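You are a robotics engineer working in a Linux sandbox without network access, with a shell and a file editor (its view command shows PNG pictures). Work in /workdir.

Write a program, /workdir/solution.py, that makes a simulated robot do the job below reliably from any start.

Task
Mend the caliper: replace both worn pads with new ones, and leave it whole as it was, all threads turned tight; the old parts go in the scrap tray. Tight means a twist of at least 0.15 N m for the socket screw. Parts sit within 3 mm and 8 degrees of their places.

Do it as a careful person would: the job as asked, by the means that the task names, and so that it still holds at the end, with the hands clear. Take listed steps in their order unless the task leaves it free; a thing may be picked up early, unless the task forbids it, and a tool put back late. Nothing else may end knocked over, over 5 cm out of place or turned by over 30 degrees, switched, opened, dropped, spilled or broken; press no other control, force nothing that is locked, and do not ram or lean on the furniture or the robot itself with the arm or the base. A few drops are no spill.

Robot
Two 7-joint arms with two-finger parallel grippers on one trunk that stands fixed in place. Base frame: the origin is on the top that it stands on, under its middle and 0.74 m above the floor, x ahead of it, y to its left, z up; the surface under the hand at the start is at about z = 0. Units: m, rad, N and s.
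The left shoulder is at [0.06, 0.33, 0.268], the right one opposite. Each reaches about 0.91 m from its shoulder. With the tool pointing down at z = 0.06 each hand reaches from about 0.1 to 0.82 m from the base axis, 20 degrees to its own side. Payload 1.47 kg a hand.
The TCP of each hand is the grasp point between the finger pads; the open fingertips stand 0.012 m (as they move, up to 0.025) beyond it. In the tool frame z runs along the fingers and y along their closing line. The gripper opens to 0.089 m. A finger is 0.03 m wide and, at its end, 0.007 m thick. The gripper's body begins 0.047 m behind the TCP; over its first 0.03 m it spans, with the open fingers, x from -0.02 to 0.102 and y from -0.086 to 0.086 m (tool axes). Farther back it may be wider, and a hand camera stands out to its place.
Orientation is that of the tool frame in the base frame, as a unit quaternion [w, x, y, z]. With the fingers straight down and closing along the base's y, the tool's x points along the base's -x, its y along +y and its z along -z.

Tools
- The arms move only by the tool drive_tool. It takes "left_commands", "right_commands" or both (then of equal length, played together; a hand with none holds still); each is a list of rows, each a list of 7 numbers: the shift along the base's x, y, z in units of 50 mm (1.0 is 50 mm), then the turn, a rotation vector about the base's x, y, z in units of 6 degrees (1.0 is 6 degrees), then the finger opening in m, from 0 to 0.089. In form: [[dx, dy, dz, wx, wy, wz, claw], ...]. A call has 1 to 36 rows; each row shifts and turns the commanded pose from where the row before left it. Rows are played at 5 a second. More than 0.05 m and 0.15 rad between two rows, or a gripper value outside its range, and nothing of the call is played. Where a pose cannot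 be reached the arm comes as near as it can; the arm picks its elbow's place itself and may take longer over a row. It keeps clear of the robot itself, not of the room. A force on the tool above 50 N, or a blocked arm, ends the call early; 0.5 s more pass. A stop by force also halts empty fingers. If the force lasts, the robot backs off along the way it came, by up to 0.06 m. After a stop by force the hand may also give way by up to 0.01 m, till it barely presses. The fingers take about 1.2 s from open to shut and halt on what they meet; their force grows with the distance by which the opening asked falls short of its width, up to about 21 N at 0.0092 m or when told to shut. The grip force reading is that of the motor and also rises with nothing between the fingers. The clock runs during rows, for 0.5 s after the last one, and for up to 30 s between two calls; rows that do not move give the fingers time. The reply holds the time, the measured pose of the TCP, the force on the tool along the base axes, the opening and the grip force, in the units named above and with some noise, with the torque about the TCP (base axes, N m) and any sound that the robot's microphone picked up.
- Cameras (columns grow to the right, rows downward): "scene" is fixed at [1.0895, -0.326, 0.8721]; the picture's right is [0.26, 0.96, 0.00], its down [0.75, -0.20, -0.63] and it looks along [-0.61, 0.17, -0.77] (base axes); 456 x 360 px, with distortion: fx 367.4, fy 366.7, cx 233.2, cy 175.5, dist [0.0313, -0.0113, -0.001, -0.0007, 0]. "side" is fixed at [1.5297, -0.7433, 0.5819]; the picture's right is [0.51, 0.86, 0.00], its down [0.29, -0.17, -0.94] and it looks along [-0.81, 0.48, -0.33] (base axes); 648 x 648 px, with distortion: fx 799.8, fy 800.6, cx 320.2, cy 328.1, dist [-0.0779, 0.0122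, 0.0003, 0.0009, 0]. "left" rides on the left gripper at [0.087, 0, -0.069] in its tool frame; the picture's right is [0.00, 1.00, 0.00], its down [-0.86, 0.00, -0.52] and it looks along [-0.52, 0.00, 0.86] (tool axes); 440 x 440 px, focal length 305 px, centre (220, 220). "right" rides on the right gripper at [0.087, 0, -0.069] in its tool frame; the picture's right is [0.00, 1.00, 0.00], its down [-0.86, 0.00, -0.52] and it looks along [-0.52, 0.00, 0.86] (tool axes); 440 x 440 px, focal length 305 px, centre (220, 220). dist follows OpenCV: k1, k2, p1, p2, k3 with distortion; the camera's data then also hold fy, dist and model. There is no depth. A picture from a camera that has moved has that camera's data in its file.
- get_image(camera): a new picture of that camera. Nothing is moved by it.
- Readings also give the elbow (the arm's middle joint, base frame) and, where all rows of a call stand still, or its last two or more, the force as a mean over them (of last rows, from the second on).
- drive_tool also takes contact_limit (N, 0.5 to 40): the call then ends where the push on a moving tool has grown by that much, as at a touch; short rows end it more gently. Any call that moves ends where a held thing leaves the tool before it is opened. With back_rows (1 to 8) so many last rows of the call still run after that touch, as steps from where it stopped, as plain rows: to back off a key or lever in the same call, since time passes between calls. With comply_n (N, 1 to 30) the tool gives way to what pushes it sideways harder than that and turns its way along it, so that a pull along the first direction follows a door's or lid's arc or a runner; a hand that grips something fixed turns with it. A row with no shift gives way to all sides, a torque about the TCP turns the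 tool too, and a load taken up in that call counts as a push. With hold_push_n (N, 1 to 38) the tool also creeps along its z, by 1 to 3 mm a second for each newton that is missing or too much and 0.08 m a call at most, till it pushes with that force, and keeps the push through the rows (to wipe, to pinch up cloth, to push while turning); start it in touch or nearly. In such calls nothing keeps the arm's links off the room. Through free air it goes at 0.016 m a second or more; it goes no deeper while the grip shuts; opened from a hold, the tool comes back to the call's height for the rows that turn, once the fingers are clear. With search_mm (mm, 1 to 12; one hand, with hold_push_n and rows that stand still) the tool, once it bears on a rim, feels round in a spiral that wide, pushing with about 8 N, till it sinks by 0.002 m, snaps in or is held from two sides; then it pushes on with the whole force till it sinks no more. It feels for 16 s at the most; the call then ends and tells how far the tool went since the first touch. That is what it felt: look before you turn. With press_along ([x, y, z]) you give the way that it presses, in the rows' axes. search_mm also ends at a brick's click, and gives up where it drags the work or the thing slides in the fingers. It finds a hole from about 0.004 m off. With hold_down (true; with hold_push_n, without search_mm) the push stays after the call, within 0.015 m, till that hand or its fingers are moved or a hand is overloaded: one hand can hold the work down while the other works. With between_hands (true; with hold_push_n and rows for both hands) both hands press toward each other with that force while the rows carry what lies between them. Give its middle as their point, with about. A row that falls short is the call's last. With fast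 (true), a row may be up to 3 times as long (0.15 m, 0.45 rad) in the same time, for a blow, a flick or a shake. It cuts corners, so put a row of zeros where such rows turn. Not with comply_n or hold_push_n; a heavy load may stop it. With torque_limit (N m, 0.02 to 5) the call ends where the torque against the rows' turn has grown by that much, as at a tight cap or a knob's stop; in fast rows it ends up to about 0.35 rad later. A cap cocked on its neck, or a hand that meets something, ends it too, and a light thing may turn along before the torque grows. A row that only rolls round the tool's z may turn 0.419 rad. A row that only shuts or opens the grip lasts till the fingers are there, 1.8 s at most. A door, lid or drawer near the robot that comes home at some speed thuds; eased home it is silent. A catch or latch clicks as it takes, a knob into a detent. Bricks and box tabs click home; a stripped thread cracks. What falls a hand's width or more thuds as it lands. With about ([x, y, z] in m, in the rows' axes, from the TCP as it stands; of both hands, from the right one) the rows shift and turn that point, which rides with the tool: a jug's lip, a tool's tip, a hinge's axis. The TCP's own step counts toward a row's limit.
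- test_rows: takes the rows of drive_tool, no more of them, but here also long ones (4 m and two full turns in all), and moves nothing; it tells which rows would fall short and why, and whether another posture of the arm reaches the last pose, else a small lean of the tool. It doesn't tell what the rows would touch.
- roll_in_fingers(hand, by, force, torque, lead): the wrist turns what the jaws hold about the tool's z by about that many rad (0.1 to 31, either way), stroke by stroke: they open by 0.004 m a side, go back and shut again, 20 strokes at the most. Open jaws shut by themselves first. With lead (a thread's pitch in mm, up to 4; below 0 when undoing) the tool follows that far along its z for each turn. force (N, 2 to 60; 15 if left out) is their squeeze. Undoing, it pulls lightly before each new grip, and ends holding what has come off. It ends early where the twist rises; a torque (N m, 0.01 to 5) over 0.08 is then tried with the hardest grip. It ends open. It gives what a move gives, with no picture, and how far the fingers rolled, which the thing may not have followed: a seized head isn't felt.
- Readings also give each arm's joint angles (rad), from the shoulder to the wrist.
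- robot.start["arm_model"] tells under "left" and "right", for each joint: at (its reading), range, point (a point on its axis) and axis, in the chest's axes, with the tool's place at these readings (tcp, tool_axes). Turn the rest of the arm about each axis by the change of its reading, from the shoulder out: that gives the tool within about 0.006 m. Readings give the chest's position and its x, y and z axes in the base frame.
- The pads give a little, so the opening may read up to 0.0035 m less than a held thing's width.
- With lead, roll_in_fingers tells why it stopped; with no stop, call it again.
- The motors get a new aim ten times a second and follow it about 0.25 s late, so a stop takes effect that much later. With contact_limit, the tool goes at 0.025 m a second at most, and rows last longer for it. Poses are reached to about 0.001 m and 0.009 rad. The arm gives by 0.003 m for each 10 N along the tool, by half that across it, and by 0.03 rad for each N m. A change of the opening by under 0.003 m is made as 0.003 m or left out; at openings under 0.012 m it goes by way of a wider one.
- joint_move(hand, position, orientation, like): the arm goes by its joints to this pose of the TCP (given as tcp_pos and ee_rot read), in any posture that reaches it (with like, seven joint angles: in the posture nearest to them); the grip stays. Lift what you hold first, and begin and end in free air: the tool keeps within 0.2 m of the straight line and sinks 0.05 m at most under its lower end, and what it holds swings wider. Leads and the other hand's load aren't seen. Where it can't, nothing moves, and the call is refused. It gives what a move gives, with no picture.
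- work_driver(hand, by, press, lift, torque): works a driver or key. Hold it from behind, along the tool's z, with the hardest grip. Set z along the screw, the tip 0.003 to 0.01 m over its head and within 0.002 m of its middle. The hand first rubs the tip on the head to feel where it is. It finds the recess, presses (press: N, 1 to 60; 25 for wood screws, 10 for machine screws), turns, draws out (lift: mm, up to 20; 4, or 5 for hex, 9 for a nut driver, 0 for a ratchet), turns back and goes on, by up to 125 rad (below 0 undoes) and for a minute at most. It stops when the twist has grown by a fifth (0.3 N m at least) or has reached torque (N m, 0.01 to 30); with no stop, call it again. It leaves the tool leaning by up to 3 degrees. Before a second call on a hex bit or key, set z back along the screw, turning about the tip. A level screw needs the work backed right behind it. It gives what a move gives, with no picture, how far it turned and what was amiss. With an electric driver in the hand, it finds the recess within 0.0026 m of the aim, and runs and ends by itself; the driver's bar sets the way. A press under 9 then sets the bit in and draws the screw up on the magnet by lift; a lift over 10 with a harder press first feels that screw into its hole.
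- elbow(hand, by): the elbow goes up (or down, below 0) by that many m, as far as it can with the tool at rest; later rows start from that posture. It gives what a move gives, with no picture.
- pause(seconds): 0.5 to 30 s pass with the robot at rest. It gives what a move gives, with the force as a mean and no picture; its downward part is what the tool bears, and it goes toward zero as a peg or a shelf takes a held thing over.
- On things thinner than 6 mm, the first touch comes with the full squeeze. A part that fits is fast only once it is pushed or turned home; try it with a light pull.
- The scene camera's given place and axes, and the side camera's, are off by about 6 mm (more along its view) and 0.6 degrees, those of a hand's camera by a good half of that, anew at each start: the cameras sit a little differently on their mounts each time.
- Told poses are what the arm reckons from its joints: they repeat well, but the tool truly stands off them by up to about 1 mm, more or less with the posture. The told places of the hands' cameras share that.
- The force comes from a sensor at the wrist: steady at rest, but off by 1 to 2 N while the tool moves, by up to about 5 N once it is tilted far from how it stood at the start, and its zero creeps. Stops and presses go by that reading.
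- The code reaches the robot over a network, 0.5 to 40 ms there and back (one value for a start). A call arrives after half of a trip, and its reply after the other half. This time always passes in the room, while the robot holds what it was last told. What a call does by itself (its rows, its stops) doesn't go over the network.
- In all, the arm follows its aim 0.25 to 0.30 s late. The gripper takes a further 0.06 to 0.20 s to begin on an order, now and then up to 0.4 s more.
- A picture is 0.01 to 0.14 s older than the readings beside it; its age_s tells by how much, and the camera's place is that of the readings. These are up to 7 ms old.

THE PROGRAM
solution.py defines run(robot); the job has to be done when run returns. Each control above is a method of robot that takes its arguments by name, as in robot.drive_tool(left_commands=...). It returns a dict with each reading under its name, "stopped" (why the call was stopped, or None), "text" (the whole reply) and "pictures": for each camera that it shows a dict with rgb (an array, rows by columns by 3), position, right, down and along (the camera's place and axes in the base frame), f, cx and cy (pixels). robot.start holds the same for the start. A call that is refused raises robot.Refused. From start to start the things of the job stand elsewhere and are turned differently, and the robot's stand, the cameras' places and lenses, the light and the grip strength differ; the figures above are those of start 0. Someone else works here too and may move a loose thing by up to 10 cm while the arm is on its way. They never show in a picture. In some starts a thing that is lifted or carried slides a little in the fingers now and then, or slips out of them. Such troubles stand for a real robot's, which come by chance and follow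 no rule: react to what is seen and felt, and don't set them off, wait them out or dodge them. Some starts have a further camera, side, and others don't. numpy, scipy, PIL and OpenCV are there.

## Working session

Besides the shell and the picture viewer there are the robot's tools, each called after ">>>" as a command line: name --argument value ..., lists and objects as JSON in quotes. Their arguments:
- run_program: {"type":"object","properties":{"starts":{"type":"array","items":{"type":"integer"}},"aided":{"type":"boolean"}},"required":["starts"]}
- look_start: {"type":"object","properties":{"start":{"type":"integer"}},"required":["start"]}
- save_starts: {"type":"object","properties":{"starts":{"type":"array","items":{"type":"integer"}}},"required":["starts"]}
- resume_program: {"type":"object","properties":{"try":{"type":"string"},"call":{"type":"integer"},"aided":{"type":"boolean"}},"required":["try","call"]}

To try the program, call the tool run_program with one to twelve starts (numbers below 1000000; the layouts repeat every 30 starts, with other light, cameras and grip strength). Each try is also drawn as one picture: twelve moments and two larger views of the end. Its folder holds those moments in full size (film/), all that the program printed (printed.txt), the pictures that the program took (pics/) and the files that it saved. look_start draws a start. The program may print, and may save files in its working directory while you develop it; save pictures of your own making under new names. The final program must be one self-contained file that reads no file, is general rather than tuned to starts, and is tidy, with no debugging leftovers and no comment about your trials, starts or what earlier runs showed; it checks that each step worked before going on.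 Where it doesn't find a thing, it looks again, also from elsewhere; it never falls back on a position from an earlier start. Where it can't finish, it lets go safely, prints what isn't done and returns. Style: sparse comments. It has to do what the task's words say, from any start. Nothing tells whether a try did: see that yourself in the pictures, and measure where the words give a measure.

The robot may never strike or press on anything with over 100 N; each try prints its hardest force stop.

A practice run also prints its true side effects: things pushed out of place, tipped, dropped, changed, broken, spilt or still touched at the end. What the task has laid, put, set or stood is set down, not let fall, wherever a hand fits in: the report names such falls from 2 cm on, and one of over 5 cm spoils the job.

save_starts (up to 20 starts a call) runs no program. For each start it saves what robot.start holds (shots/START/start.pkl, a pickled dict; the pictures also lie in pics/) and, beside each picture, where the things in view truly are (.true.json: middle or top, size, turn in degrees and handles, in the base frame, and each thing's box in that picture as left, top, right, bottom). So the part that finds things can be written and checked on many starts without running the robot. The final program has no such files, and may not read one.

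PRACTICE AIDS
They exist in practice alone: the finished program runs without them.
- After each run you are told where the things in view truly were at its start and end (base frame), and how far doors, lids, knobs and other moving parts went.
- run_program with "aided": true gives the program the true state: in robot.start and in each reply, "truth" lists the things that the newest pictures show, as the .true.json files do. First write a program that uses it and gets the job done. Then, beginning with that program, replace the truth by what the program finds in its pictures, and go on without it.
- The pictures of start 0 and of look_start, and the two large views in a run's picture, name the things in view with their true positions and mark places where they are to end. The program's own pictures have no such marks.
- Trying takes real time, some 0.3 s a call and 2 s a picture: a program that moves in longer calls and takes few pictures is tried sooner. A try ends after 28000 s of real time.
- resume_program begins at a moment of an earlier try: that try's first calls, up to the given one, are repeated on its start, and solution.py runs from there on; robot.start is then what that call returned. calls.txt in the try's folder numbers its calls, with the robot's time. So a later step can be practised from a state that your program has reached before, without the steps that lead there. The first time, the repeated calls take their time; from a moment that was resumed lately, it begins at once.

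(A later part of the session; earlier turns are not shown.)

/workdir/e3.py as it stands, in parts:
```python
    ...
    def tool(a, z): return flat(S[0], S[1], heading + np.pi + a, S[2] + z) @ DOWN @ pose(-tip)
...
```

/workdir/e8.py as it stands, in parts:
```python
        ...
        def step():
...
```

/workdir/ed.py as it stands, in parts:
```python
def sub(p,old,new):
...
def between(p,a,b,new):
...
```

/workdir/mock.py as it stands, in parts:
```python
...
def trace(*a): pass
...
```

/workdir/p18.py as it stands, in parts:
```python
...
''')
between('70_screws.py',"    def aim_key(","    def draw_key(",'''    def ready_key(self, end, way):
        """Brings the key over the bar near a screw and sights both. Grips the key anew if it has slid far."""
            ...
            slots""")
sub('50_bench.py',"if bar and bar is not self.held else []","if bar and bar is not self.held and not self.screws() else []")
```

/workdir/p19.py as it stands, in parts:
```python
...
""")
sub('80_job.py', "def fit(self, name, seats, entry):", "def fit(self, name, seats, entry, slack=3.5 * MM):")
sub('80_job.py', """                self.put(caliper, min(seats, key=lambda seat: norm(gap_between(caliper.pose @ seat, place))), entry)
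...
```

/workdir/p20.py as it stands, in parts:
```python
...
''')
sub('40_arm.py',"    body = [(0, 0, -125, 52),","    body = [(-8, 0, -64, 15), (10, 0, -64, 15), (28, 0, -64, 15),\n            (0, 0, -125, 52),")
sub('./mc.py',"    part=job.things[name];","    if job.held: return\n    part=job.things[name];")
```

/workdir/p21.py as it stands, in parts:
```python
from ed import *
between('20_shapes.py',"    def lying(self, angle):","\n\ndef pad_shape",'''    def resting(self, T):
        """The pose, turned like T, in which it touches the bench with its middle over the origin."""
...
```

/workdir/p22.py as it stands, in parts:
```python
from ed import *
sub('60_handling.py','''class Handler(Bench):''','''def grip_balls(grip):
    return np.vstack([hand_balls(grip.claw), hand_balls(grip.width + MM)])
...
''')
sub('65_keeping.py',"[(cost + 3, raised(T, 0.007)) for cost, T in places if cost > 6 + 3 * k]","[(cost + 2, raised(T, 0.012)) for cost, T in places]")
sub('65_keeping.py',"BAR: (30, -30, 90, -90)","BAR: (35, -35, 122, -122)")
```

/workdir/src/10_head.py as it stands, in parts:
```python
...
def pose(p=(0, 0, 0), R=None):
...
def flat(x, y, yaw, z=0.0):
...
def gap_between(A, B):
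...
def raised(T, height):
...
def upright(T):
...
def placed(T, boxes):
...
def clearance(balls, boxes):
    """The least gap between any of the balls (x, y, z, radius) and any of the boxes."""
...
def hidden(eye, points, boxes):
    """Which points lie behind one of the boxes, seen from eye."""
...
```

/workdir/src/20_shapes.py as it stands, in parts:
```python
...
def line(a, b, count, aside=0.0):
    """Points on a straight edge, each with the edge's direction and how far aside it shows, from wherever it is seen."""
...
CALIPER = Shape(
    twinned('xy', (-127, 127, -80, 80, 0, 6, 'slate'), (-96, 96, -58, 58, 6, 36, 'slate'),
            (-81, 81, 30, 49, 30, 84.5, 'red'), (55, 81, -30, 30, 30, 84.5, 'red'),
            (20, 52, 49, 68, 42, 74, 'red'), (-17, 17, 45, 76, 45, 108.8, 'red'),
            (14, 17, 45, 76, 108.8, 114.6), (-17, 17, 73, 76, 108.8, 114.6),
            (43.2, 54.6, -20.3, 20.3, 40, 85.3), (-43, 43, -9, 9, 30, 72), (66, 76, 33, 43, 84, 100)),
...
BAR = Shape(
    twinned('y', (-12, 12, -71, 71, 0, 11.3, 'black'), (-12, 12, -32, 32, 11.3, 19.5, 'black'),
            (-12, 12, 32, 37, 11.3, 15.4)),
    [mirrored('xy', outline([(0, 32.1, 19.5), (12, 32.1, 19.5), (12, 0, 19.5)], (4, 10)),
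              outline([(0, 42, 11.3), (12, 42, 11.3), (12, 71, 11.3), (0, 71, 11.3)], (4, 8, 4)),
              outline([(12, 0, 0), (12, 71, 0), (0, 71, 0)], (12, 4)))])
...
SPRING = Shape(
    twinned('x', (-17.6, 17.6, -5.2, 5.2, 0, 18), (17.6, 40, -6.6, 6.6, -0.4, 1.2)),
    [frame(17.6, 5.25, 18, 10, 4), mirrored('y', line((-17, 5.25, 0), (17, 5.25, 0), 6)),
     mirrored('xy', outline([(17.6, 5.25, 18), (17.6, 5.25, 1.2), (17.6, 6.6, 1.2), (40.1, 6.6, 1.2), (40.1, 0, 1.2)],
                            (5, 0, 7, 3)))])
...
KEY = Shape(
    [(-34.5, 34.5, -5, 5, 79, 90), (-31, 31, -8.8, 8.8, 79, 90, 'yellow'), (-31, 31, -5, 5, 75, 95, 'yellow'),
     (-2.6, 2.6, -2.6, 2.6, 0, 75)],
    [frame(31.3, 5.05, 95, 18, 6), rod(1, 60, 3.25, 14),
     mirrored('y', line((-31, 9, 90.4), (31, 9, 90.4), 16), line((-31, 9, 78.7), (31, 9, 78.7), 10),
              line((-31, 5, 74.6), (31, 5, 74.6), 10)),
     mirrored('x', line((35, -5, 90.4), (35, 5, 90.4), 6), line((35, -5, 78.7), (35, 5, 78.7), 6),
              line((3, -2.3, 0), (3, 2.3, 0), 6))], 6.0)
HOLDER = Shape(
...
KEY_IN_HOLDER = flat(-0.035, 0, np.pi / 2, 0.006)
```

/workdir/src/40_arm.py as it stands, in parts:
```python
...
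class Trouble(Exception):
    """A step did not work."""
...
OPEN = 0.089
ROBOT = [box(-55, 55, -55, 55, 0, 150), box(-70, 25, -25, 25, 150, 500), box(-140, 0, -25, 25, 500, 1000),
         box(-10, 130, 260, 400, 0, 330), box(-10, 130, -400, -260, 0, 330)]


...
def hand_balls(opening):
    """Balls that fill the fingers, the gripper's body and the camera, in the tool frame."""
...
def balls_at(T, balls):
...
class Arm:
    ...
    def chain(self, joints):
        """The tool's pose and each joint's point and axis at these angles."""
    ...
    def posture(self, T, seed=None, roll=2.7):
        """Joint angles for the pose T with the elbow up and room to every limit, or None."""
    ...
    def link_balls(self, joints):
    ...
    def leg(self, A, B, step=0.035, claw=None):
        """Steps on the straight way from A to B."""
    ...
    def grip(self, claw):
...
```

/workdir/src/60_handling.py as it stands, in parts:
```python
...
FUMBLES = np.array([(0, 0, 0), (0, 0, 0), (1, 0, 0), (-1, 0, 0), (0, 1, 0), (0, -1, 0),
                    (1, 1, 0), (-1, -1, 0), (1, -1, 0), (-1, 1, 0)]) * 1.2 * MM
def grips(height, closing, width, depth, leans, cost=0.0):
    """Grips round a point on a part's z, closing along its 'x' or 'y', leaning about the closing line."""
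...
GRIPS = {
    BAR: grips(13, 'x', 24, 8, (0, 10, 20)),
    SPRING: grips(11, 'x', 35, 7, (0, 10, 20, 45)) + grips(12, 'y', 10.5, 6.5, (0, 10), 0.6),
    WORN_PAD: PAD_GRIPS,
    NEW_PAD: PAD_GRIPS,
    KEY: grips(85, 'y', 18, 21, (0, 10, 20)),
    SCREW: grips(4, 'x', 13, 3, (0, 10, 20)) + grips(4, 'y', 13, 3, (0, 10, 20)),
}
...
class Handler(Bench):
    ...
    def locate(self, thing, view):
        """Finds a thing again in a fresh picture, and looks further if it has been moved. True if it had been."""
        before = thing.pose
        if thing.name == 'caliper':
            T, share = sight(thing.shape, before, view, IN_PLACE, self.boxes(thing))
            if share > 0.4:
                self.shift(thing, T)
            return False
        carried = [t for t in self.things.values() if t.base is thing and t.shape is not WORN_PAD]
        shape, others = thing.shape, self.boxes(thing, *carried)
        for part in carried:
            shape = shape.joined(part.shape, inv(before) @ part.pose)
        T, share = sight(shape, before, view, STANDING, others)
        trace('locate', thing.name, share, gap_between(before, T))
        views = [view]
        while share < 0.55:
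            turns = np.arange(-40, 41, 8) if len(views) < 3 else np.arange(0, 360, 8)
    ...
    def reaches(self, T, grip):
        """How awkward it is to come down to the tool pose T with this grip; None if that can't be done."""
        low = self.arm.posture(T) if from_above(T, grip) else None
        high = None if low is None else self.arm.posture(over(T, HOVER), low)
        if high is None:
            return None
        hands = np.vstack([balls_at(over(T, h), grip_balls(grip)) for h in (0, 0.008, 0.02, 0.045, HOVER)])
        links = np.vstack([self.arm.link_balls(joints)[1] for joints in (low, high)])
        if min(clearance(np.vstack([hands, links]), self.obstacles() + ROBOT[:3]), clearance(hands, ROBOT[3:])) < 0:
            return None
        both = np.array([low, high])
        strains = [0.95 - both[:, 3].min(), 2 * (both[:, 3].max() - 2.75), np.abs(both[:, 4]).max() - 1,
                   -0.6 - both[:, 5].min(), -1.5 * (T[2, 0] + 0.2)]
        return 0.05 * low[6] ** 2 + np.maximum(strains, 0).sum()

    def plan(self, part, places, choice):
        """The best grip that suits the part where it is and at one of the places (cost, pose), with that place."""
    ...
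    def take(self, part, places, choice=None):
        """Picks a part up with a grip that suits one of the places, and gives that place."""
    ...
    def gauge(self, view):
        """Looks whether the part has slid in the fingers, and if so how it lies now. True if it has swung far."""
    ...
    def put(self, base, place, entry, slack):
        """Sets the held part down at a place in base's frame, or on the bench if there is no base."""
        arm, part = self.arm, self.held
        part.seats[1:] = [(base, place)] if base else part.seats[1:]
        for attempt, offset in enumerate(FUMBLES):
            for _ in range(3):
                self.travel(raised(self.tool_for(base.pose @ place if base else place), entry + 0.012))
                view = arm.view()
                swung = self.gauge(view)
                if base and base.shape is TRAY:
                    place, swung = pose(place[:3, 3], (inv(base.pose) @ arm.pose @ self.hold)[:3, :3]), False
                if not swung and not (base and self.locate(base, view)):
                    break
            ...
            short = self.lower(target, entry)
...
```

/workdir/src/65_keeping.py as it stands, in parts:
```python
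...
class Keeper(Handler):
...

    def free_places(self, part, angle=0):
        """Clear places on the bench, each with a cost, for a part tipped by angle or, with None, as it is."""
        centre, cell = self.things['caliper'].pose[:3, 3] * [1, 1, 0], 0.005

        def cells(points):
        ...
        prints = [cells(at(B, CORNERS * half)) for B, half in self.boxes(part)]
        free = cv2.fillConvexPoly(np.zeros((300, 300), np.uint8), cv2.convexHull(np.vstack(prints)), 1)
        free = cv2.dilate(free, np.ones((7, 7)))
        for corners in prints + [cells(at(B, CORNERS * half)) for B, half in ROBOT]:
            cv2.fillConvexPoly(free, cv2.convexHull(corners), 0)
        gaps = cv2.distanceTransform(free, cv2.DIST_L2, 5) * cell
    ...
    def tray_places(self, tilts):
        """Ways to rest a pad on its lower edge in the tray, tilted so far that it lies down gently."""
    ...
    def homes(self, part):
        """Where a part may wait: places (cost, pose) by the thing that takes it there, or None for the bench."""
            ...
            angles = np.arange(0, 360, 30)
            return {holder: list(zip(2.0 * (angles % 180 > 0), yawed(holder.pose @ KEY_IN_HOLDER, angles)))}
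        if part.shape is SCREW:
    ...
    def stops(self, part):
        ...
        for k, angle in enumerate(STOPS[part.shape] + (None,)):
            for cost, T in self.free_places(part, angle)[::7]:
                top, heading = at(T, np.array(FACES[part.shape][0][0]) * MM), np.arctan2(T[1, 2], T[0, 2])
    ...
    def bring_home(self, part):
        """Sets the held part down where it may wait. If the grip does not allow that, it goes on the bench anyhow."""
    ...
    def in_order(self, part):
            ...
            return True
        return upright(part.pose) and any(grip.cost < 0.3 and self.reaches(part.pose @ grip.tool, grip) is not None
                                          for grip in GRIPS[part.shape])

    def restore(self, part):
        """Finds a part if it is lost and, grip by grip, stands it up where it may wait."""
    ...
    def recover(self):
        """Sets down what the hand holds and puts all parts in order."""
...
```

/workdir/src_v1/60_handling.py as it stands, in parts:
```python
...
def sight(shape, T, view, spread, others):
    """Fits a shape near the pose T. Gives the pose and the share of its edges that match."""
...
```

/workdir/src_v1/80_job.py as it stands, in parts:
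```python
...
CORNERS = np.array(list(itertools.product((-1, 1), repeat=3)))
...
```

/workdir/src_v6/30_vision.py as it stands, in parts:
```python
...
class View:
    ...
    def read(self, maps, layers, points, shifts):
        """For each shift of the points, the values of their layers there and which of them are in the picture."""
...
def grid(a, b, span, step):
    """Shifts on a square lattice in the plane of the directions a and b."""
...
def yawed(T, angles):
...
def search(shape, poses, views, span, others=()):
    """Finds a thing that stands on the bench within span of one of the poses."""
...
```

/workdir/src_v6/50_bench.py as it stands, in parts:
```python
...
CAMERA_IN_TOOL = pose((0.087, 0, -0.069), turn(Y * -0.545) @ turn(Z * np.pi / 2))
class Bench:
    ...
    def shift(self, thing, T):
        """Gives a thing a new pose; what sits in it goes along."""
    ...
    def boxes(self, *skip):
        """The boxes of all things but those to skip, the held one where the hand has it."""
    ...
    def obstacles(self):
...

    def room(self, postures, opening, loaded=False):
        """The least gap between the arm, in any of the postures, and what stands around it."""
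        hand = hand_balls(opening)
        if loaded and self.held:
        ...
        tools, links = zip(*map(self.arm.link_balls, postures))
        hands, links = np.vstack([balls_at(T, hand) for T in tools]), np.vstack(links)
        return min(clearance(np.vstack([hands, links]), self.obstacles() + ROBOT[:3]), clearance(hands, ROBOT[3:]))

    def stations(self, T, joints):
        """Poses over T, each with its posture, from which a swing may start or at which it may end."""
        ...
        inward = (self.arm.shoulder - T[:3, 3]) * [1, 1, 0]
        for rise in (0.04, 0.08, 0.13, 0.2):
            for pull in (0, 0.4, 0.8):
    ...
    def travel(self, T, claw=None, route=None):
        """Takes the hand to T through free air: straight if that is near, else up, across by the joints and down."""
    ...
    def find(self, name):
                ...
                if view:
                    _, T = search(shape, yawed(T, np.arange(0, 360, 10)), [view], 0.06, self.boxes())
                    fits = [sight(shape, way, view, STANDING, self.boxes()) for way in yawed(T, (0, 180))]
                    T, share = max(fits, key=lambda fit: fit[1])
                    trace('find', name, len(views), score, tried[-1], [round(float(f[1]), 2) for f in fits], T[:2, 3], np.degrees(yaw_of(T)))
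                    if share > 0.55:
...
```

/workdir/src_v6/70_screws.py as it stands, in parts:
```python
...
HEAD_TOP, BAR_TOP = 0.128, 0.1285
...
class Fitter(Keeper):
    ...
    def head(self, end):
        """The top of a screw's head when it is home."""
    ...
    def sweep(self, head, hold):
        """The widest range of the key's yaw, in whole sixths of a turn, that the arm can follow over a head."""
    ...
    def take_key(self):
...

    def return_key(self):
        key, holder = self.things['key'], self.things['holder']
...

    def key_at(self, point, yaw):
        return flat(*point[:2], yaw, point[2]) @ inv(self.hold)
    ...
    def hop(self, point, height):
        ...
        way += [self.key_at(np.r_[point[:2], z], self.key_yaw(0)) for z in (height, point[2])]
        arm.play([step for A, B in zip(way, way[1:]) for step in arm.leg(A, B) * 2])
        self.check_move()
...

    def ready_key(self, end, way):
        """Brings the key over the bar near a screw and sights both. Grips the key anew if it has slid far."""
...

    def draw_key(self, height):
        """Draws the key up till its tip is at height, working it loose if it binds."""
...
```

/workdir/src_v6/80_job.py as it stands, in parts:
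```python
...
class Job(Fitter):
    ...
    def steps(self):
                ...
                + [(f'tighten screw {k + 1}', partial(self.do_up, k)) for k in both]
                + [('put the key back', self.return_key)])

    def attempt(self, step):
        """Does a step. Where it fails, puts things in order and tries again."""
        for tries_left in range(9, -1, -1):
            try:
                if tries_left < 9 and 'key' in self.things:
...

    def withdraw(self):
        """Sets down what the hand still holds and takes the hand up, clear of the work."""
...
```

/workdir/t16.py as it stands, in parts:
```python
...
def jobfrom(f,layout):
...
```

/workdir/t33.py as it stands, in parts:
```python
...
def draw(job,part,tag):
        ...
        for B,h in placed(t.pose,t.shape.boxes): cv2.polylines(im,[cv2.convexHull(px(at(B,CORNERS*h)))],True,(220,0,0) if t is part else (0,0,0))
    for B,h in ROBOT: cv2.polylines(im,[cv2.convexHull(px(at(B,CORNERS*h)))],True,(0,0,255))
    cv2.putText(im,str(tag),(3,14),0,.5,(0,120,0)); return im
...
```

View /workdir/v/a.png

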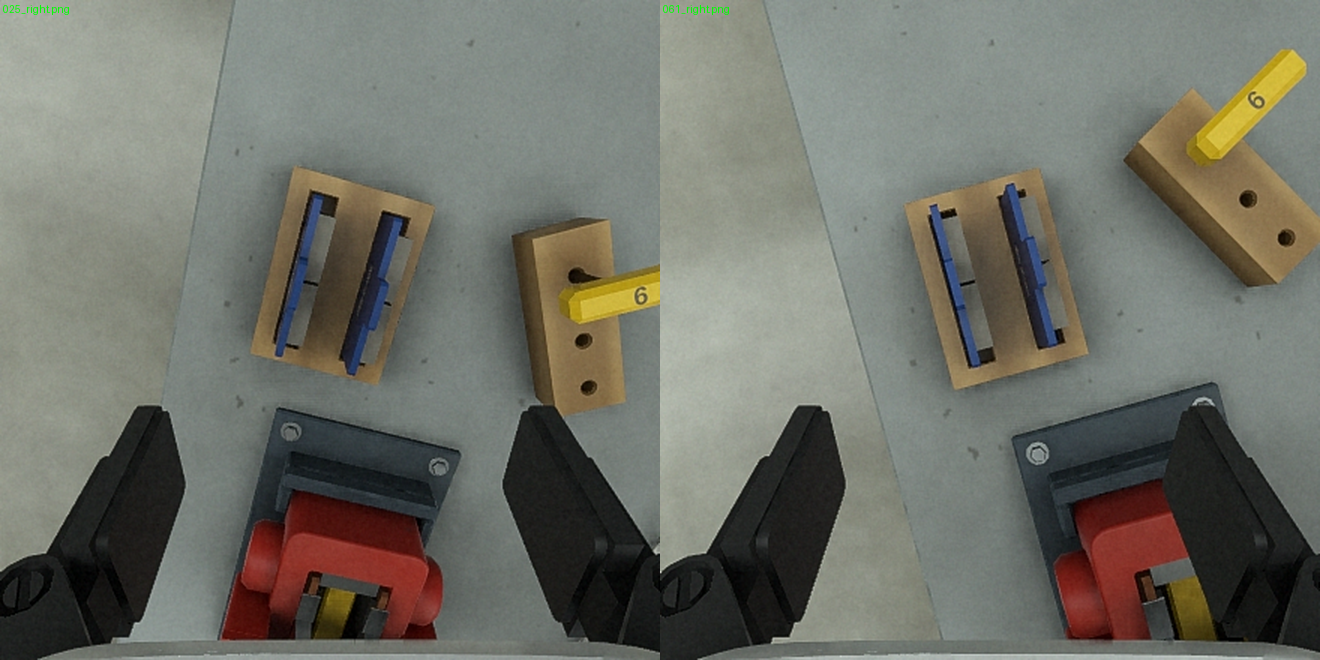

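```bash
cd /workdir && cat t16.py | head -40; cat lib.py | head -30
```

```text
from lib import *
import t2
def jobfrom(f,layout):
    d,_=t2.truth(layout); d=dict(d,arm_model=pickle.load(open(f,'rb'))['start']['arm_model'])
    class R:
        start=d
        class Refused(Exception): pass
    job,tag=load_state(Job,R(),base64.b64encode(open(f,'rb').read()))
    return job
def why(job,T,g):
    arm=job.arm
    low=arm.posture(T)
    if low is None: return 'noIK %.3f'%norm(at(T,-0.247*Z)-arm.shoulder)
    high=arm.posture(raised(T,HOVER),low)
    if high is None: return 'noIKhigh %.3f'%norm(at(raised(T,HOVER),-0.247*Z)-arm.shoulder)
    hands=np.vstack([balls_at(raised(T,h),hand_balls(g.claw)) for h in (0,.008,.02,.045,HOVER)])
    links=np.vstack([arm.link_balls(j)[1] for j in (low,high)])
    r=[]
    for n,bs in [(t.name,grown(placed(t.pose,t.shape.boxes),.008*(t.name=='leaflet'))) for t in job.things.values()]+[('robot',ROBOT[:3])]:
        for w,b in (('hand',hands),('link',links)):
            c=clearance(b,bs)
            if c<0: r.append('%s/%s %.1f'%(n,w,c*1000))
    if clearance(hands,ROBOT[3:])<0: r.append('base')
    return ' '.join(r) or 'ok j4=%.2f'%high[3]
if __name__=='__main__':
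    job=jobfrom(sys.argv[1],int(sys.argv[2]))
    p=job.things['new pad 1']; c=job.things['caliper']; start=p.pose
    for g in GRIPS[p.shape]:
        p.pose=start; a=why(job,p.pose@g.tool,g); out=[]
        if a[:2]=='ok':
            for seat in PAD_SEATS: p.pose=c.pose@seat; out.append(why(job,p.pose@g.tool,g))
        print('w%.0f'%(g.width*1000),np.round((start@g.tool)[:3,2],2),a,out)
import glob,time,sys
for f in sorted(glob.glob('src/*.py')): exec(open(f).read())
exec(open('devtail.py').read())
from dev import *
from summ import load
def hview(f,mount,opening=.089):
    p=loadpic(f); tool=camera_pose(p)@inv(pose((0.088,0,-0.069))@pose(R=CAMERA_IN_TOOL[:3,:3]))
    v=View(p,mount,placed(tool,finger_boxes(opening))); v.tool=tool; return v
def show(v,items,s=3,crop=None,label=''):
    U=[];O=[]
    for sh,T in items:
        others=[b for s2,T2 in items if T2 is not T for b in placed(T2,s2.boxes)]
        _,uv,n=v.edges_of(sh,T,others)
        if len(uv): o,w=v.edge_offsets(uv,n,1.5); U.append(uv); O.append((abs(o)<.9)&(w>.3))
    return overlay(v.rgb,np.vstack(U),np.concatenate(O),s=s,crop=crop,label=label)
def state(f):
    st=pickle.load(open(f,'rb')); st['T']={n:T for n,s,T,b in st['things']}; st['S']={n:SHAPES[s] for n,s,T,b in st['things']}; return st
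```

```bash
cd /workdir && cat > t35.py <<'E'
from t16 import *
import lib
lib.trace=lambda *a:None
job=jobfrom('runs/042_start160/state_385.pkl',10)
arm=job.arm; other=[a for a in job.arms if a is not arm][0]
side=np.sign(other.shoulder[1]); oq=other.posture(flat(0.2, side * 0.64, np.pi + side * 1.15, 0.45) @ DOWN); print(oq, other.points)
ob=other.link_balls(oq)[1]
pad=job.things['worn pad 2']
g,P=job.plan(pad,job.tray_places((56,46,36,20)),[g for g in PAD_GRIPS if g.width>0.02])
for h in (0,0.057,0.1,0.15):
    T=raised(P@g.tool,h); q=arm.posture(T); tool,lb=arm.link_balls(q); hb=balls_at(T,hand_balls(.03))
    mine=np.vstack([lb,hb]); d=norm(mine[:,None,:3]-ob[None,:,:3],axis=2)-mine[:,None,3]-ob[None,:,3]
    i,j=np.unravel_index(d.argmin(),d.shape)
    print(h,T[:3,3],T[:3,2],q,'ball gap',d.min(),i,j,mine[i],ob[j],'box: links',clearance(lb,ROBOT[3:4]),'hand',clearance(hb,ROBOT[3:4]))
E
python3 t35.py
```

```text
[-1.1719 -0.1742 -0.      1.4567  0.0011  1.8554 -0.0187] [[0.0599 0.3301 0.2679]
 [0.0599 0.3301 0.2679]
 [0.0981 0.3099 0.5577]
 [0.138  0.2767 0.5502]
 [0.4046 0.0597 0.6222]
 [0.4046 0.0597 0.6222]
 [0.4628 0.0114 0.5249]]
0 [0.2106 0.1034 0.0639] [ 0.3657 -0.46   -0.8091] [ 1.4417  0.5234 -0.0002  1.8532 -0.4575  1.265   2.5929] ball gap -0.033861463990520216 34 0 [0.1203 0.2171 0.2637 0.066 ] [0.1382 0.2971 0.2679 0.05  ] box: links -0.023052281976835093 hand 0.03085220093887049
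0.057 [0.2106 0.1034 0.1209] [ 0.3657 -0.46   -0.8091] [ 1.4489  0.4261 -0.0001  1.8251 -0.44    1.3804  2.5417] ball gap -0.04401908271513724 34 2 [0.1203 0.2171 0.3207 0.066 ] [0.1341 0.2873 0.3285 0.05  ] box: links -0.02305219841038081 hand 0.03085220093887049
0.1 [0.2106 0.1034 0.1639] [ 0.3657 -0.46   -0.8091] [ 1.4544  0.3671 -0.0001  1.7834 -0.4312  1.4736  2.5029] ball gap -0.04979050248633482 34 4 [0.1203 0.2171 0.3637 0.066 ] [0.13   0.2774 0.3891 0.05  ] box: links -0.011394075742685375 hand 0.03085220093887049
0.15 [0.2106 0.1034 0.2139] [ 0.3657 -0.46   -0.8091] [ 1.461   0.3158 -0.0001  1.7121 -0.4261  1.5875  2.4571] ball gap -0.05007447679572137 34 4 [0.1203 0.2171 0.4137 0.066 ] [0.13   0.2774 0.3891 0.05  ] box: links 0.02809643891613252 hand 0.0349118662618461
```

```bash
cd /workdir && cat > p23.py <<'E'
from ed import *
# robot model
sub('40_arm.py','''ROBOT = [box(-55, 55, -55, 55, 0, 150), box(-70, 25, -25, 25, 150, 500), box(-140, 0, -25, 25, 500, 1000),
         box(-10, 130, 260, 400, 0, 330), box(-10, 130, -400, -260, 0, 330)]
''','''TRUNK = [box(-55, 55, -55, 55, 0, 150), box(-70, 25, -25, 25, 150, 500), box(-140, 0, -25, 25, 500, 1000)]
ARM_BASES = [box(-10, 130, 260, 400, 0, 330), box(-10, 130, -400, -260, 0, 330)]
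OTHER_ARM = {'right': box(-40, 200, 240, 900, 0, 750), 'left': box(-40, 200, -900, -240, 0, 750)}
''')
sub('50_bench.py','''    def room(self, postures, opening, loaded=False):
        """The least gap between the arm, in any of the postures, and what stands around it."""
''','''    def gap(self, hands, links):
        """The least gap between balls of the hand or the arm and what stands around them."""
        around = self.obstacles() + TRUNK + [OTHER_ARM[self.arm.side]]
        return min(clearance(np.vstack([hands, links]), around), clearance(hands, ARM_BASES))

    def room(self, postures, opening, loaded=False):
        """The least gap round the arm in any of the postures."""
''')
sub('50_bench.py','''        hands, links = np.vstack([balls_at(T, hand) for T in tools]), np.vstack(links)
        return min(clearance(np.vstack([hands, links]), self.obstacles() + ROBOT[:3]), clearance(hands, ROBOT[3:]))
''','''        return self.gap(np.vstack([balls_at(T, hand) for T in tools]), np.vstack(links))
''')
sub('60_handling.py','''        links = np.vstack([self.arm.link_balls(joints)[1] for joints in (low, high)])
        if min(clearance(np.vstack([hands, links]), self.obstacles() + ROBOT[:3]), clearance(hands, ROBOT[3:])) < 0:
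''','''        if self.gap(hands, np.vstack([self.arm.link_balls(joints)[1] for joints in (low, high)])) < 0:
''')
sub('65_keeping.py','''        free = cv2.fillConvexPoly(np.zeros((300, 300), np.uint8), cv2.convexHull(np.vstack(prints)), 1)
        free = cv2.dilate(free, np.ones((7, 7)))
        for corners in prints + [cells(at(B, CORNERS * half)) for B, half in ROBOT]:
''','''        bench = cv2.convexHull(np.vstack(prints + [cells(arm.shoulder) for arm in self.arms]))
        free = cv2.dilate(cv2.fillConvexPoly(np.zeros((300, 300), np.uint8), bench, 1), np.ones((7, 7)))
        for corners in prints + [cells(at(B, CORNERS * half)) for B, half in TRUNK + ARM_BASES]:
''')
# find
sub('50_bench.py','''                    _, T = search(shape, yawed(T, np.arange(0, 360, 10)), [view], 0.06, self.boxes())
                    fits = [sight(shape, way, view, STANDING, self.boxes()) for way in yawed(T, (0, 180))]
''','''                    _, T = search(shape, yawed(T, np.arange(0, 360, 10)), [view], 0.06, self.boxes())
                    ways = [search(shape, [way], [view], 0.024, self.boxes())[1] for way in yawed(T, (0, 180))]
                    fits = [sight(shape, way, view, STANDING, self.boxes()) for way in ways]
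''')
# in_order
between('65_keeping.py','''        return upright(part.pose) and any(grip.cost''','''    def restore''','''        base, seat = part.seats[0]
        places = [(0, T) for T in yawed(base.pose @ seat, (0, 180))]
        return part.shape in (BAR, SPRING) and upright(part.pose) and self.plan(part, places, GRIPS[part.shape])[0]

''')
# key
sub('20_shapes.py','''              line((-31, 5, 74.6), (31, 5, 74.6), 10)),''','''              line((-31, 5, 74.6), (31, 5, 74.6), 10), line((-2.3, 3.15, 0), (2.3, 3.15, 0), 12)),''')
sub('20_shapes.py','''line((3, -2.3, 0), (3, 2.3, 0), 6))''','''line((3, -2.3, 0), (3, 2.3, 0), 12))''')
sub('60_handling.py','''    KEY: grips(85, 'y', 18, 21, (0, 10, 20)),
''','''    # leaning one way, the handle hides the shaft from the camera
    KEY: [grip._replace(cost=grip.cost + (grip.tool[2, 0] > 0.1)) for grip in grips(85, 'y', 18, 21, (0, 10, 20))],
''')
sub('60_handling.py','''        for attempt, offset in enumerate(FUMBLES):''','''        for attempt, offset in enumerate(FUMBLES * (2 if part.shape is KEY else 1)):''')
sub('65_keeping.py','''            return {holder: list(zip(2.0 * (angles % 180 > 0), yawed(holder.pose @ KEY_IN_HOLDER, angles)))}''',
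'''            costs = 1.5 * (angles % 180 > 0) + np.abs(np.sin(rad(angles)))
            return {holder: list(zip(costs, yawed(holder.pose @ KEY_IN_HOLDER, angles)))}''')
between('70_screws.py','''    def return_key(self):''','''    def key_at''','''    def return_key(self, square=False):
        """Puts the key into its holder; if square, turned as it stood at first."""
        key, holder = self.things['key'], self.things['holder']
        for _ in range(4):
            if key.base is holder and not (square and abs(key.pose[:3, 0] @ holder.pose[:3, 0]) > 0.35):
                return
            if not self.held:
                self.take(key, lambda: self.homes(key)[holder])
            self.bring_home(key)
            if not key.base:
                break
        raise Trouble('the key is not back in its holder')

''')
sub('80_job.py','''[('put the key back', self.return_key)]''','''[('put the key back', partial(self.return_key, True))]''')
sub('70_screws.py','''for step in arm.leg(A, B) * 2])''','''for step in arm.leg(A, B) + [(B, 0)]])''')
between('70_screws.py','''    def ready_key(self, end, way):''','''    def draw_key''','''    def show_key(self, end, way):
        """Takes the key over the caliper, to where its tip shows against the bare bench. False if there is no way."""
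        arm, caliper = self.arm, self.things['caliper']
        over_bar = at(caliper.pose, (0, end * 0.026, BAR_TOP + 0.03))
        spots = at(caliper.pose, sorted(grid(X, Y, 0.12, 0.02), key=norm) + np.array([0, end * 0.01, BAR_TOP + 0.022]))
        for yaw in np.linspace(*self.sweep(self.head(end), self.hold)[::way], 20):
            eye = (self.key_at(np.zeros(3), yaw) @ CAMERA_IN_TOOL)[:3, 3]
            for spot in spots if arm.posture(self.key_at(over_bar, yaw), roll=2.75) is not None else ():
                behind = spot - eye * spot[2] / eye[2] + grid(X, Y, 0.02, 0.02)
                bare = not hidden(spot + eye, behind, placed(caliper.pose, CALIPER.boxes)).any()
                route = bare and self.route(self.key_at(spot, yaw), arm.opening)
                if route:
                    self.travel(self.key_at(spot, yaw), route=route)
                    return True
        return False

    def ready_key(self, end, way):
        """Sights the key and the caliper, and gives the key's sweep. Grips the key anew if it has slid far."""
        for _ in range(8):
            self.take_key()
            if self.show_key(end, way):
                view = self.arm.view()
                self.gauge(view)
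                self.locate(self.things['caliper'], view)
                slide = gap_between(inv(self.grasp.tool), self.hold)
                first, last = self.sweep(self.head(end), self.hold)
                if -0.009 < slide[2] < 0.013 and abs(slide[4]) < 0.08 and first < last:
                    return first, last
            self.return_key()
        raise Trouble('the key does not stay put in the fingers')

''')
sub('60_handling.py','''            if share > 0.4:
                self.shift(thing, T)
            return False
''','''            trace('locate caliper', share, gap_between(before, T))
            if share > 0.4:
                self.shift(thing, T)
            return False
''')
# attempts
between('80_job.py','''        for tries_left in range(9, -1, -1):
            try:''','''    def withdraw''','''        troubles = []
        while True:
            try:
                if troubles and 'key' in self.things:
                    self.recover()
                return step()
            except (Trouble, self.robot.Refused) as trouble:
                troubles.append(str(trouble))
                trace('TROUBLE', trouble)
                if len(troubles) > 11 or troubles.count(troubles[-1]) > 4:
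                    raise

''')
E
python3 p23.py && sed -i 's/in ROBOT:/in TRUNK+ARM_BASES:/' mock.py t33.py && (OMP_NUM_THREADS=1 timeout 570 python3 mock.py $(seq 0 14) > m1.txt 2>&1 & OMP_NUM_THREADS=1 timeout 570 python3 mock.py $(seq 15 29) > m2.txt 2>&1; wait); cat m1.txt m2.txt | sed -E 's/ tilt0//g; s/(bar w24|spring. w35|newpad. w30) lean0->0\|?//g; s/key w18 lean/K/g; s/wornpad. w30 lean/W/g' | cut -c1-220
```

```text
0 OK 8s cpu jointjump [-0.9  0.2  0.6 -0.1  0.4 -0.  -0.4]|K0->0|sweep 300|sweep 300|K0->0|W0->56 tilt56|W0->56 tilt56|K0->0|K0->0
 (guessed tray 0.29)1 FAIL at take off spring 2: there is no clear way for the arm 4s cpu K0->0|sweep 300|sweep 300|K0->0|
 (guessed holder 0.06)2 OK 9s cpu K0->0|sweep 300|sweep 300|K0->0|W0->46 tilt46|W10->46 tilt56|K0->0|K0->0
 (guessed holder 0.02)3 OK 8s cpu jointjump [-1.5  0.4  1.  -0.   0.5 -0.1 -0.5]|K0->0|sweep 300|sweep 300|K0->0|W10->46 tilt56|W10->46 tilt56|K0->0|K0->0
 (guessed tray 0.13)4 OK 7s cpu K10->10|sweep 300|sweep 300|K10->10|W0->46 tilt46|W10->26 tilt36|K10->10|K10->10
5 OK 9s cpu jointjump [ 1.   0.2 -0.8 -0.1 -0.3  0.   0.2]|K20->20|sweep 300|unreach [ 0.605 -0.1    0.259]|sweep 240|K20->20|W0->56 tilt56|W0->46 tilt46|K20->20|unreach [ 0.606 -0.101  0.259]|K20->20
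6 OK 8s cpu K0->0|sweep 300|sweep 300|K0->0|W0->56 tilt56|W0->56 tilt56|newpad1 w30 lean10->10|K0->0|K0->0
 (guessed holder 0.14)7 OK 7s cpu K0->0|sweep 300|sweep 300|K0->0|W10->46 tilt56|W10->36 tilt46|K0->0|K0->0
8 OK 8s cpu jointjump [-0.9  0.2  0.6 -0.1  0.4 -0.  -0.4]|K0->0|sweep 300|sweep 300|K0->0|W0->46 tilt46|W0->46 tilt46|newpad1 w5 lean15->15|newpad2 w5 lean8->8|K0->0|K0->0
 (guessed holder 0.03)9 OK 9s cpu K0->0|sweep 300|sweep 300|K0->0|W0->56 tilt56|W0->56 tilt56|K0->0|K0->0
 (guessed holder 0.01)10 OK 8s cpu K0->0|sweep 300|sweep 300|K0->0|W0->56 tilt56|W0->56 tilt56|newpad1 w30 lean20->20|newpad2 w30 lean10->10|K0->0|K0->0
11 OK 9s cpu jointjump [-1.3  0.4  0.8 -0.1  0.6 -0.2 -0.6]|K0->0|sweep 300|sweep 300|K0->0|W10->66 tilt56|W10->36 tilt46|newpad1 w30 lean10->10|K0->0|K0->0
12 OK 7s cpu K0->0|sweep 300|sweep 300|K0->0|W10->46 tilt56|W10->46 tilt56|newpad1 w30 lean10->10|K0->0|K0->0
 (guessed holder 0.03)13 OK 10s cpu K0->0|sweep 300|sweep 300|K0->0|W10->36 tilt46|W0->46 tilt46|K0->0|K0->0
14 OK 15s cpu K20->20|sweep 120|sweep 240|K20->20|W0->46 tilt46|W0->36 tilt36|newpad2 w5 lean0->0|K20->20|K20->20
15 OK 8s cpu K0->0|sweep 300|sweep 300|K0->0|W10->46 tilt56|W10->36 tilt46|K0->0|K0->0
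 (guessed tray 0.14)16 OK 7s cpu K10->10|sweep 300|sweep 300|K10->10|W0->46 tilt46|W10->26 tilt36|K10->10|K10->10
 (guessed tray 0.13)17 OK 7s cpu K0->0|sweep 300|sweep 300|K0->0|W0->46 tilt46|W10->26 tilt36|K0->0|K0->0
18 OK 9s cpu K0->0|sweep 300|sweep 300|K0->0|W10->36 tilt46|W10->36 tilt46|newpad1 w30 lean10->10|K0->0|K0->0
19 OK 9s cpu jointjump [ 0.9  0.1 -0.7 -0.1 -0.3  0.   0.2]|K0->0|sweep 300|sweep 300|K0->0|W0->46 tilt46|W10->26 tilt36|newpad1 w30 lean10->10|K0->0|K0->0
 (guessed tray 0.03)20 OK 7s cpu jointjump [-0.8  0.2  0.4 -0.1  0.3 -0.  -0.4]|K0->0|sweep 300|sweep 300|K0->0|W10->46 tilt56|W10->46 tilt56|K0->0|K0->0
 (guessed holder 0.03)21 OK 9s cpu K0->0|sweep 300|sweep 300|K0->0|W10->36 tilt46|W10->46 tilt56|K0->0|K0->0
 (guessed tray 0.34)22 OK 7s cpu K0->0|sweep 300|sweep 300|K0->0|W10->46 tilt56|W0->56 tilt56|newpad1 w30 lean20->20|newpad2 w30 lean10->10|K0->0|K0->0
23 OK 8s cpu K0->0|sweep 300|sweep 300|K0->0|W0->56 tilt56|W0->56 tilt56|K0->0|K0->0
 (guessed tray 0.01) (guessed holder 0.06)24 OK 9s cpu K0->0|sweep 300|sweep 300|K0->0|W0->46 tilt46|W10->46 tilt56|K0->0|K0->0
25 OK 8s cpu K0->0|sweep 300|sweep 300|K0->0|W10->26 tilt36|W0->36 tilt36|newpad1 w30 lean10->10|newpad2 w30 lean10->10|K0->0|K0->0
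26 OK 9s cpu K0->0|sweep 300|sweep 300|K0->0|W10->36 tilt46|W0->46 tilt46|K0->0|K0->0
27 OK 9s cpu K0->0|sweep 300|sweep 300|K0->0|W10->46 tilt56|W10->36 tilt46|newpad1 w30 lean10->10|K0->0|K0->0
 (guessed tray 0.02) (guessed holder 0.05)28 OK 9s cpu K0->0|sweep 300|sweep 300|K0->0|W0->46 tilt46|W10->46 tilt56|K0->0|K0->0
 (guessed tray 0.04)29 OK 13s cpu K20->20|sweep 120|sweep 240|K20->20|W0->46 tilt46|W0->36 tilt36|newpad2 w30 lean10->10|K20->20|K20->20
```

```bash
cd /workdir && python3 mock.py 1 2>&1 | tail -12; python3 mock.py 1 10 29 | cut -c1-50
```

```text
 (guessed tray 0.29)Traceback (most recent call last):
  File "/workdir/mock.py", line 71, in <module>
    f()
    ~^^
  File "<string>", line 23, in set_aside
  File "<string>", line 261, in put
  File "<string>", line 117, in travel
lib.Trouble: there is no clear way for the arm
 (guessed tray 0.29)1 FAIL at take off spring 2: t
 (guessed holder 0.01)10 OK 7s cpu key w18 lean0->
 (guessed tray 0.04)29 OK 12s cpu key w18 lean20->
```

View /workdir/v/mock.png

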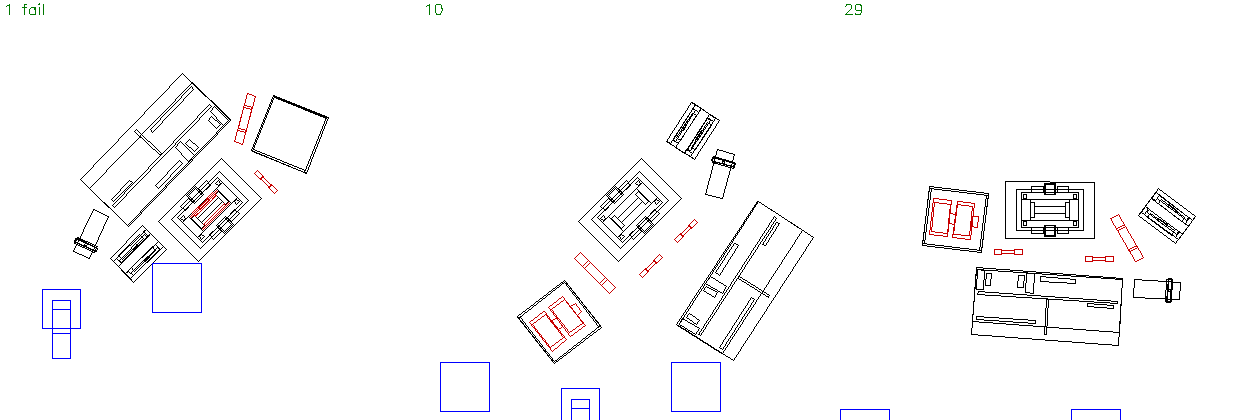

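```bash
cd /workdir && cat > t36.py <<'E'
import sys
sys.argv=['x','1']
try: exec(open('mock.py').read())
except Exception as e:
    import traceback
    tb=e.__traceback__
    while tb.tb_next: tb=tb.tb_next
    T=tb.tb_frame.f_locals['T']; arm=job.arm
    print(T, arm.pose, arm.joints, arm.posture(T,roll=2.9), job.room([arm.posture(T,roll=2.9)],arm.opening))
    goal=arm.posture(T,roll=2.9)
    for (a,A,f),(b,B,l) in itertools.product(job.stations(arm.aim,arm.joints),job.stations(T,goal)):
        sw=np.linspace(f,l,24); print(a,b,min(arm.chain(j)[0][2,3] for j in sw)-min(A[2,3],B[2,3]),job.room(sw,arm.opening,True),job.room([(l+goal)/2],arm.opening,True))
E
python3 t36.py
```

```text
 (guessed tray 0.29)[[ 0.7071  0.7071  0.      0.283 ]
 [ 0.7071 -0.7071  0.     -0.024 ]
 [ 0.      0.     -1.      0.061 ]
 [ 0.      0.      0.      1.    ]] [[ 0.7071  0.7071  0.      0.3   ]
 [ 0.7071 -0.7071  0.     -0.407 ]
 [ 0.      0.     -1.      0.2086]
 [ 0.      0.      0.      1.    ]] [-0.3092 -0.786  -0.      2.7419  0.0009  1.1851 -1.0942] [ 0.9407  0.0209  0.      2.5736 -0.0005  0.5462  0.1565] 0.015473072728074216
0 0 1.0807402817114564e-07 -0.06070389968433583 0.015473072728074216
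0 0.04 -2.0031017677890617e-09 -0.05397448712501003 0.025232505922154605
0 0.08 -1.8363252668462948e-08 -0.04099560778117954 0.025097993597720233
0 0.13 -3.4689447603319934e-07 -0.026186824782051987 0.024556493202477762
0 0.2 -1.7250044568872802e-06 -0.01491268356493144 0.022971922158168193
0.04 0 1.0807402817114564e-07 -0.060584736367564264 0.015473072728074216
0.04 0.04 -2.0031017677890617e-09 -0.05350136157443856 0.025232505922154605
0.04 0.08 -1.8363252668462948e-08 -0.041846243295550804 0.025097993597720233
0.04 0.13 -3.4689447603319934e-07 -0.02543072708071411 0.024556493202477762
0.04 0.2 -3.0105057891027798e-09 -0.013906564677601053 0.022971922158168193
0.08 0 1.0807402817114564e-07 -0.059614534544211895 0.015473072728074216
0.08 0.04 -2.0031017677890617e-09 -0.0537704327000902 0.025232505922154605
0.08 0.08 -1.8363252668462948e-08 -0.04191248624864534 0.025097993597720233
0.08 0.13 -3.4689447603319934e-07 -0.024846113342359588 0.024556493202477762
0.08 0.2 -2.7477265573949694e-08 -0.01371051189064019 0.022971922158168193
0.13 0 1.0807402817114564e-07 -0.05746126448242178 0.015473072728074216
0.13 0.04 -2.0031017677890617e-09 -0.05491708682436585 0.025232505922154605
0.13 0.08 -1.8363252668462948e-08 -0.04173210304919749 0.025097993597720233
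0.13 0.13 -3.4689447603319934e-07 -0.024594502116368287 0.024556493202477762
0.13 0.2 -2.7477265573949694e-08 -0.012671827354856917 0.022971922158168193
0.2 0 1.0807402817114564e-07 -0.05301275384143817 0.015473072728074216
0.2 0.04 -2.0031017677890617e-09 -0.042599737403945806 0.025232505922154605
0.2 0.08 -1.8363252668462948e-08 -0.040149632552934106 0.025097993597720233
0.2 0.13 -3.4689447603319934e-07 -0.02171956239115334 0.024556493202477762
0.2 0.2 -2.7477265573949694e-08 -0.011912020635295709 0.022971922158168193
```

```bash
cd /workdir && cat > p24.py <<'E'
from ed import *
sub('65_keeping.py','''    def free_places(self, part, angle=0):
        """Clear places on the bench, each with a cost, for a part tipped by angle or, with None, as it is."""
''','''    def free_places(self, part, angle=0, wide=False):
        """Clear places, each with a cost, for a part tipped by angle or, with None, as it is.

        They lie among the things or, if wide, also between them and the robot, so surely on the bench."""
''')
sub('65_keeping.py','''[cells(arm.shoulder) for arm in self.arms]''','''[cells(arm.shoulder) for arm in self.arms if wide]''')
sub('65_keeping.py','''self.free_places(part, angle)[::7]''','''self.free_places(part, angle, True)[::7]''')
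sub('50_bench.py','''for rise in (0.04, 0.08, 0.13, 0.2):''','''for rise in (0.04, 0.08, 0.13, 0.2, 0.29):''')
E
python3 p24.py && python3 mock.py 1 4 16 | cut -c1-40; python3 build.py e4.py
```

```text
 (guessed tray 0.29)1 OK 8s cpu key w18 
 (guessed tray 0.13)4 OK 6s cpu key w18 
 (guessed tray 0.14)16 OK 7s cpu key w18
1939 lines
```

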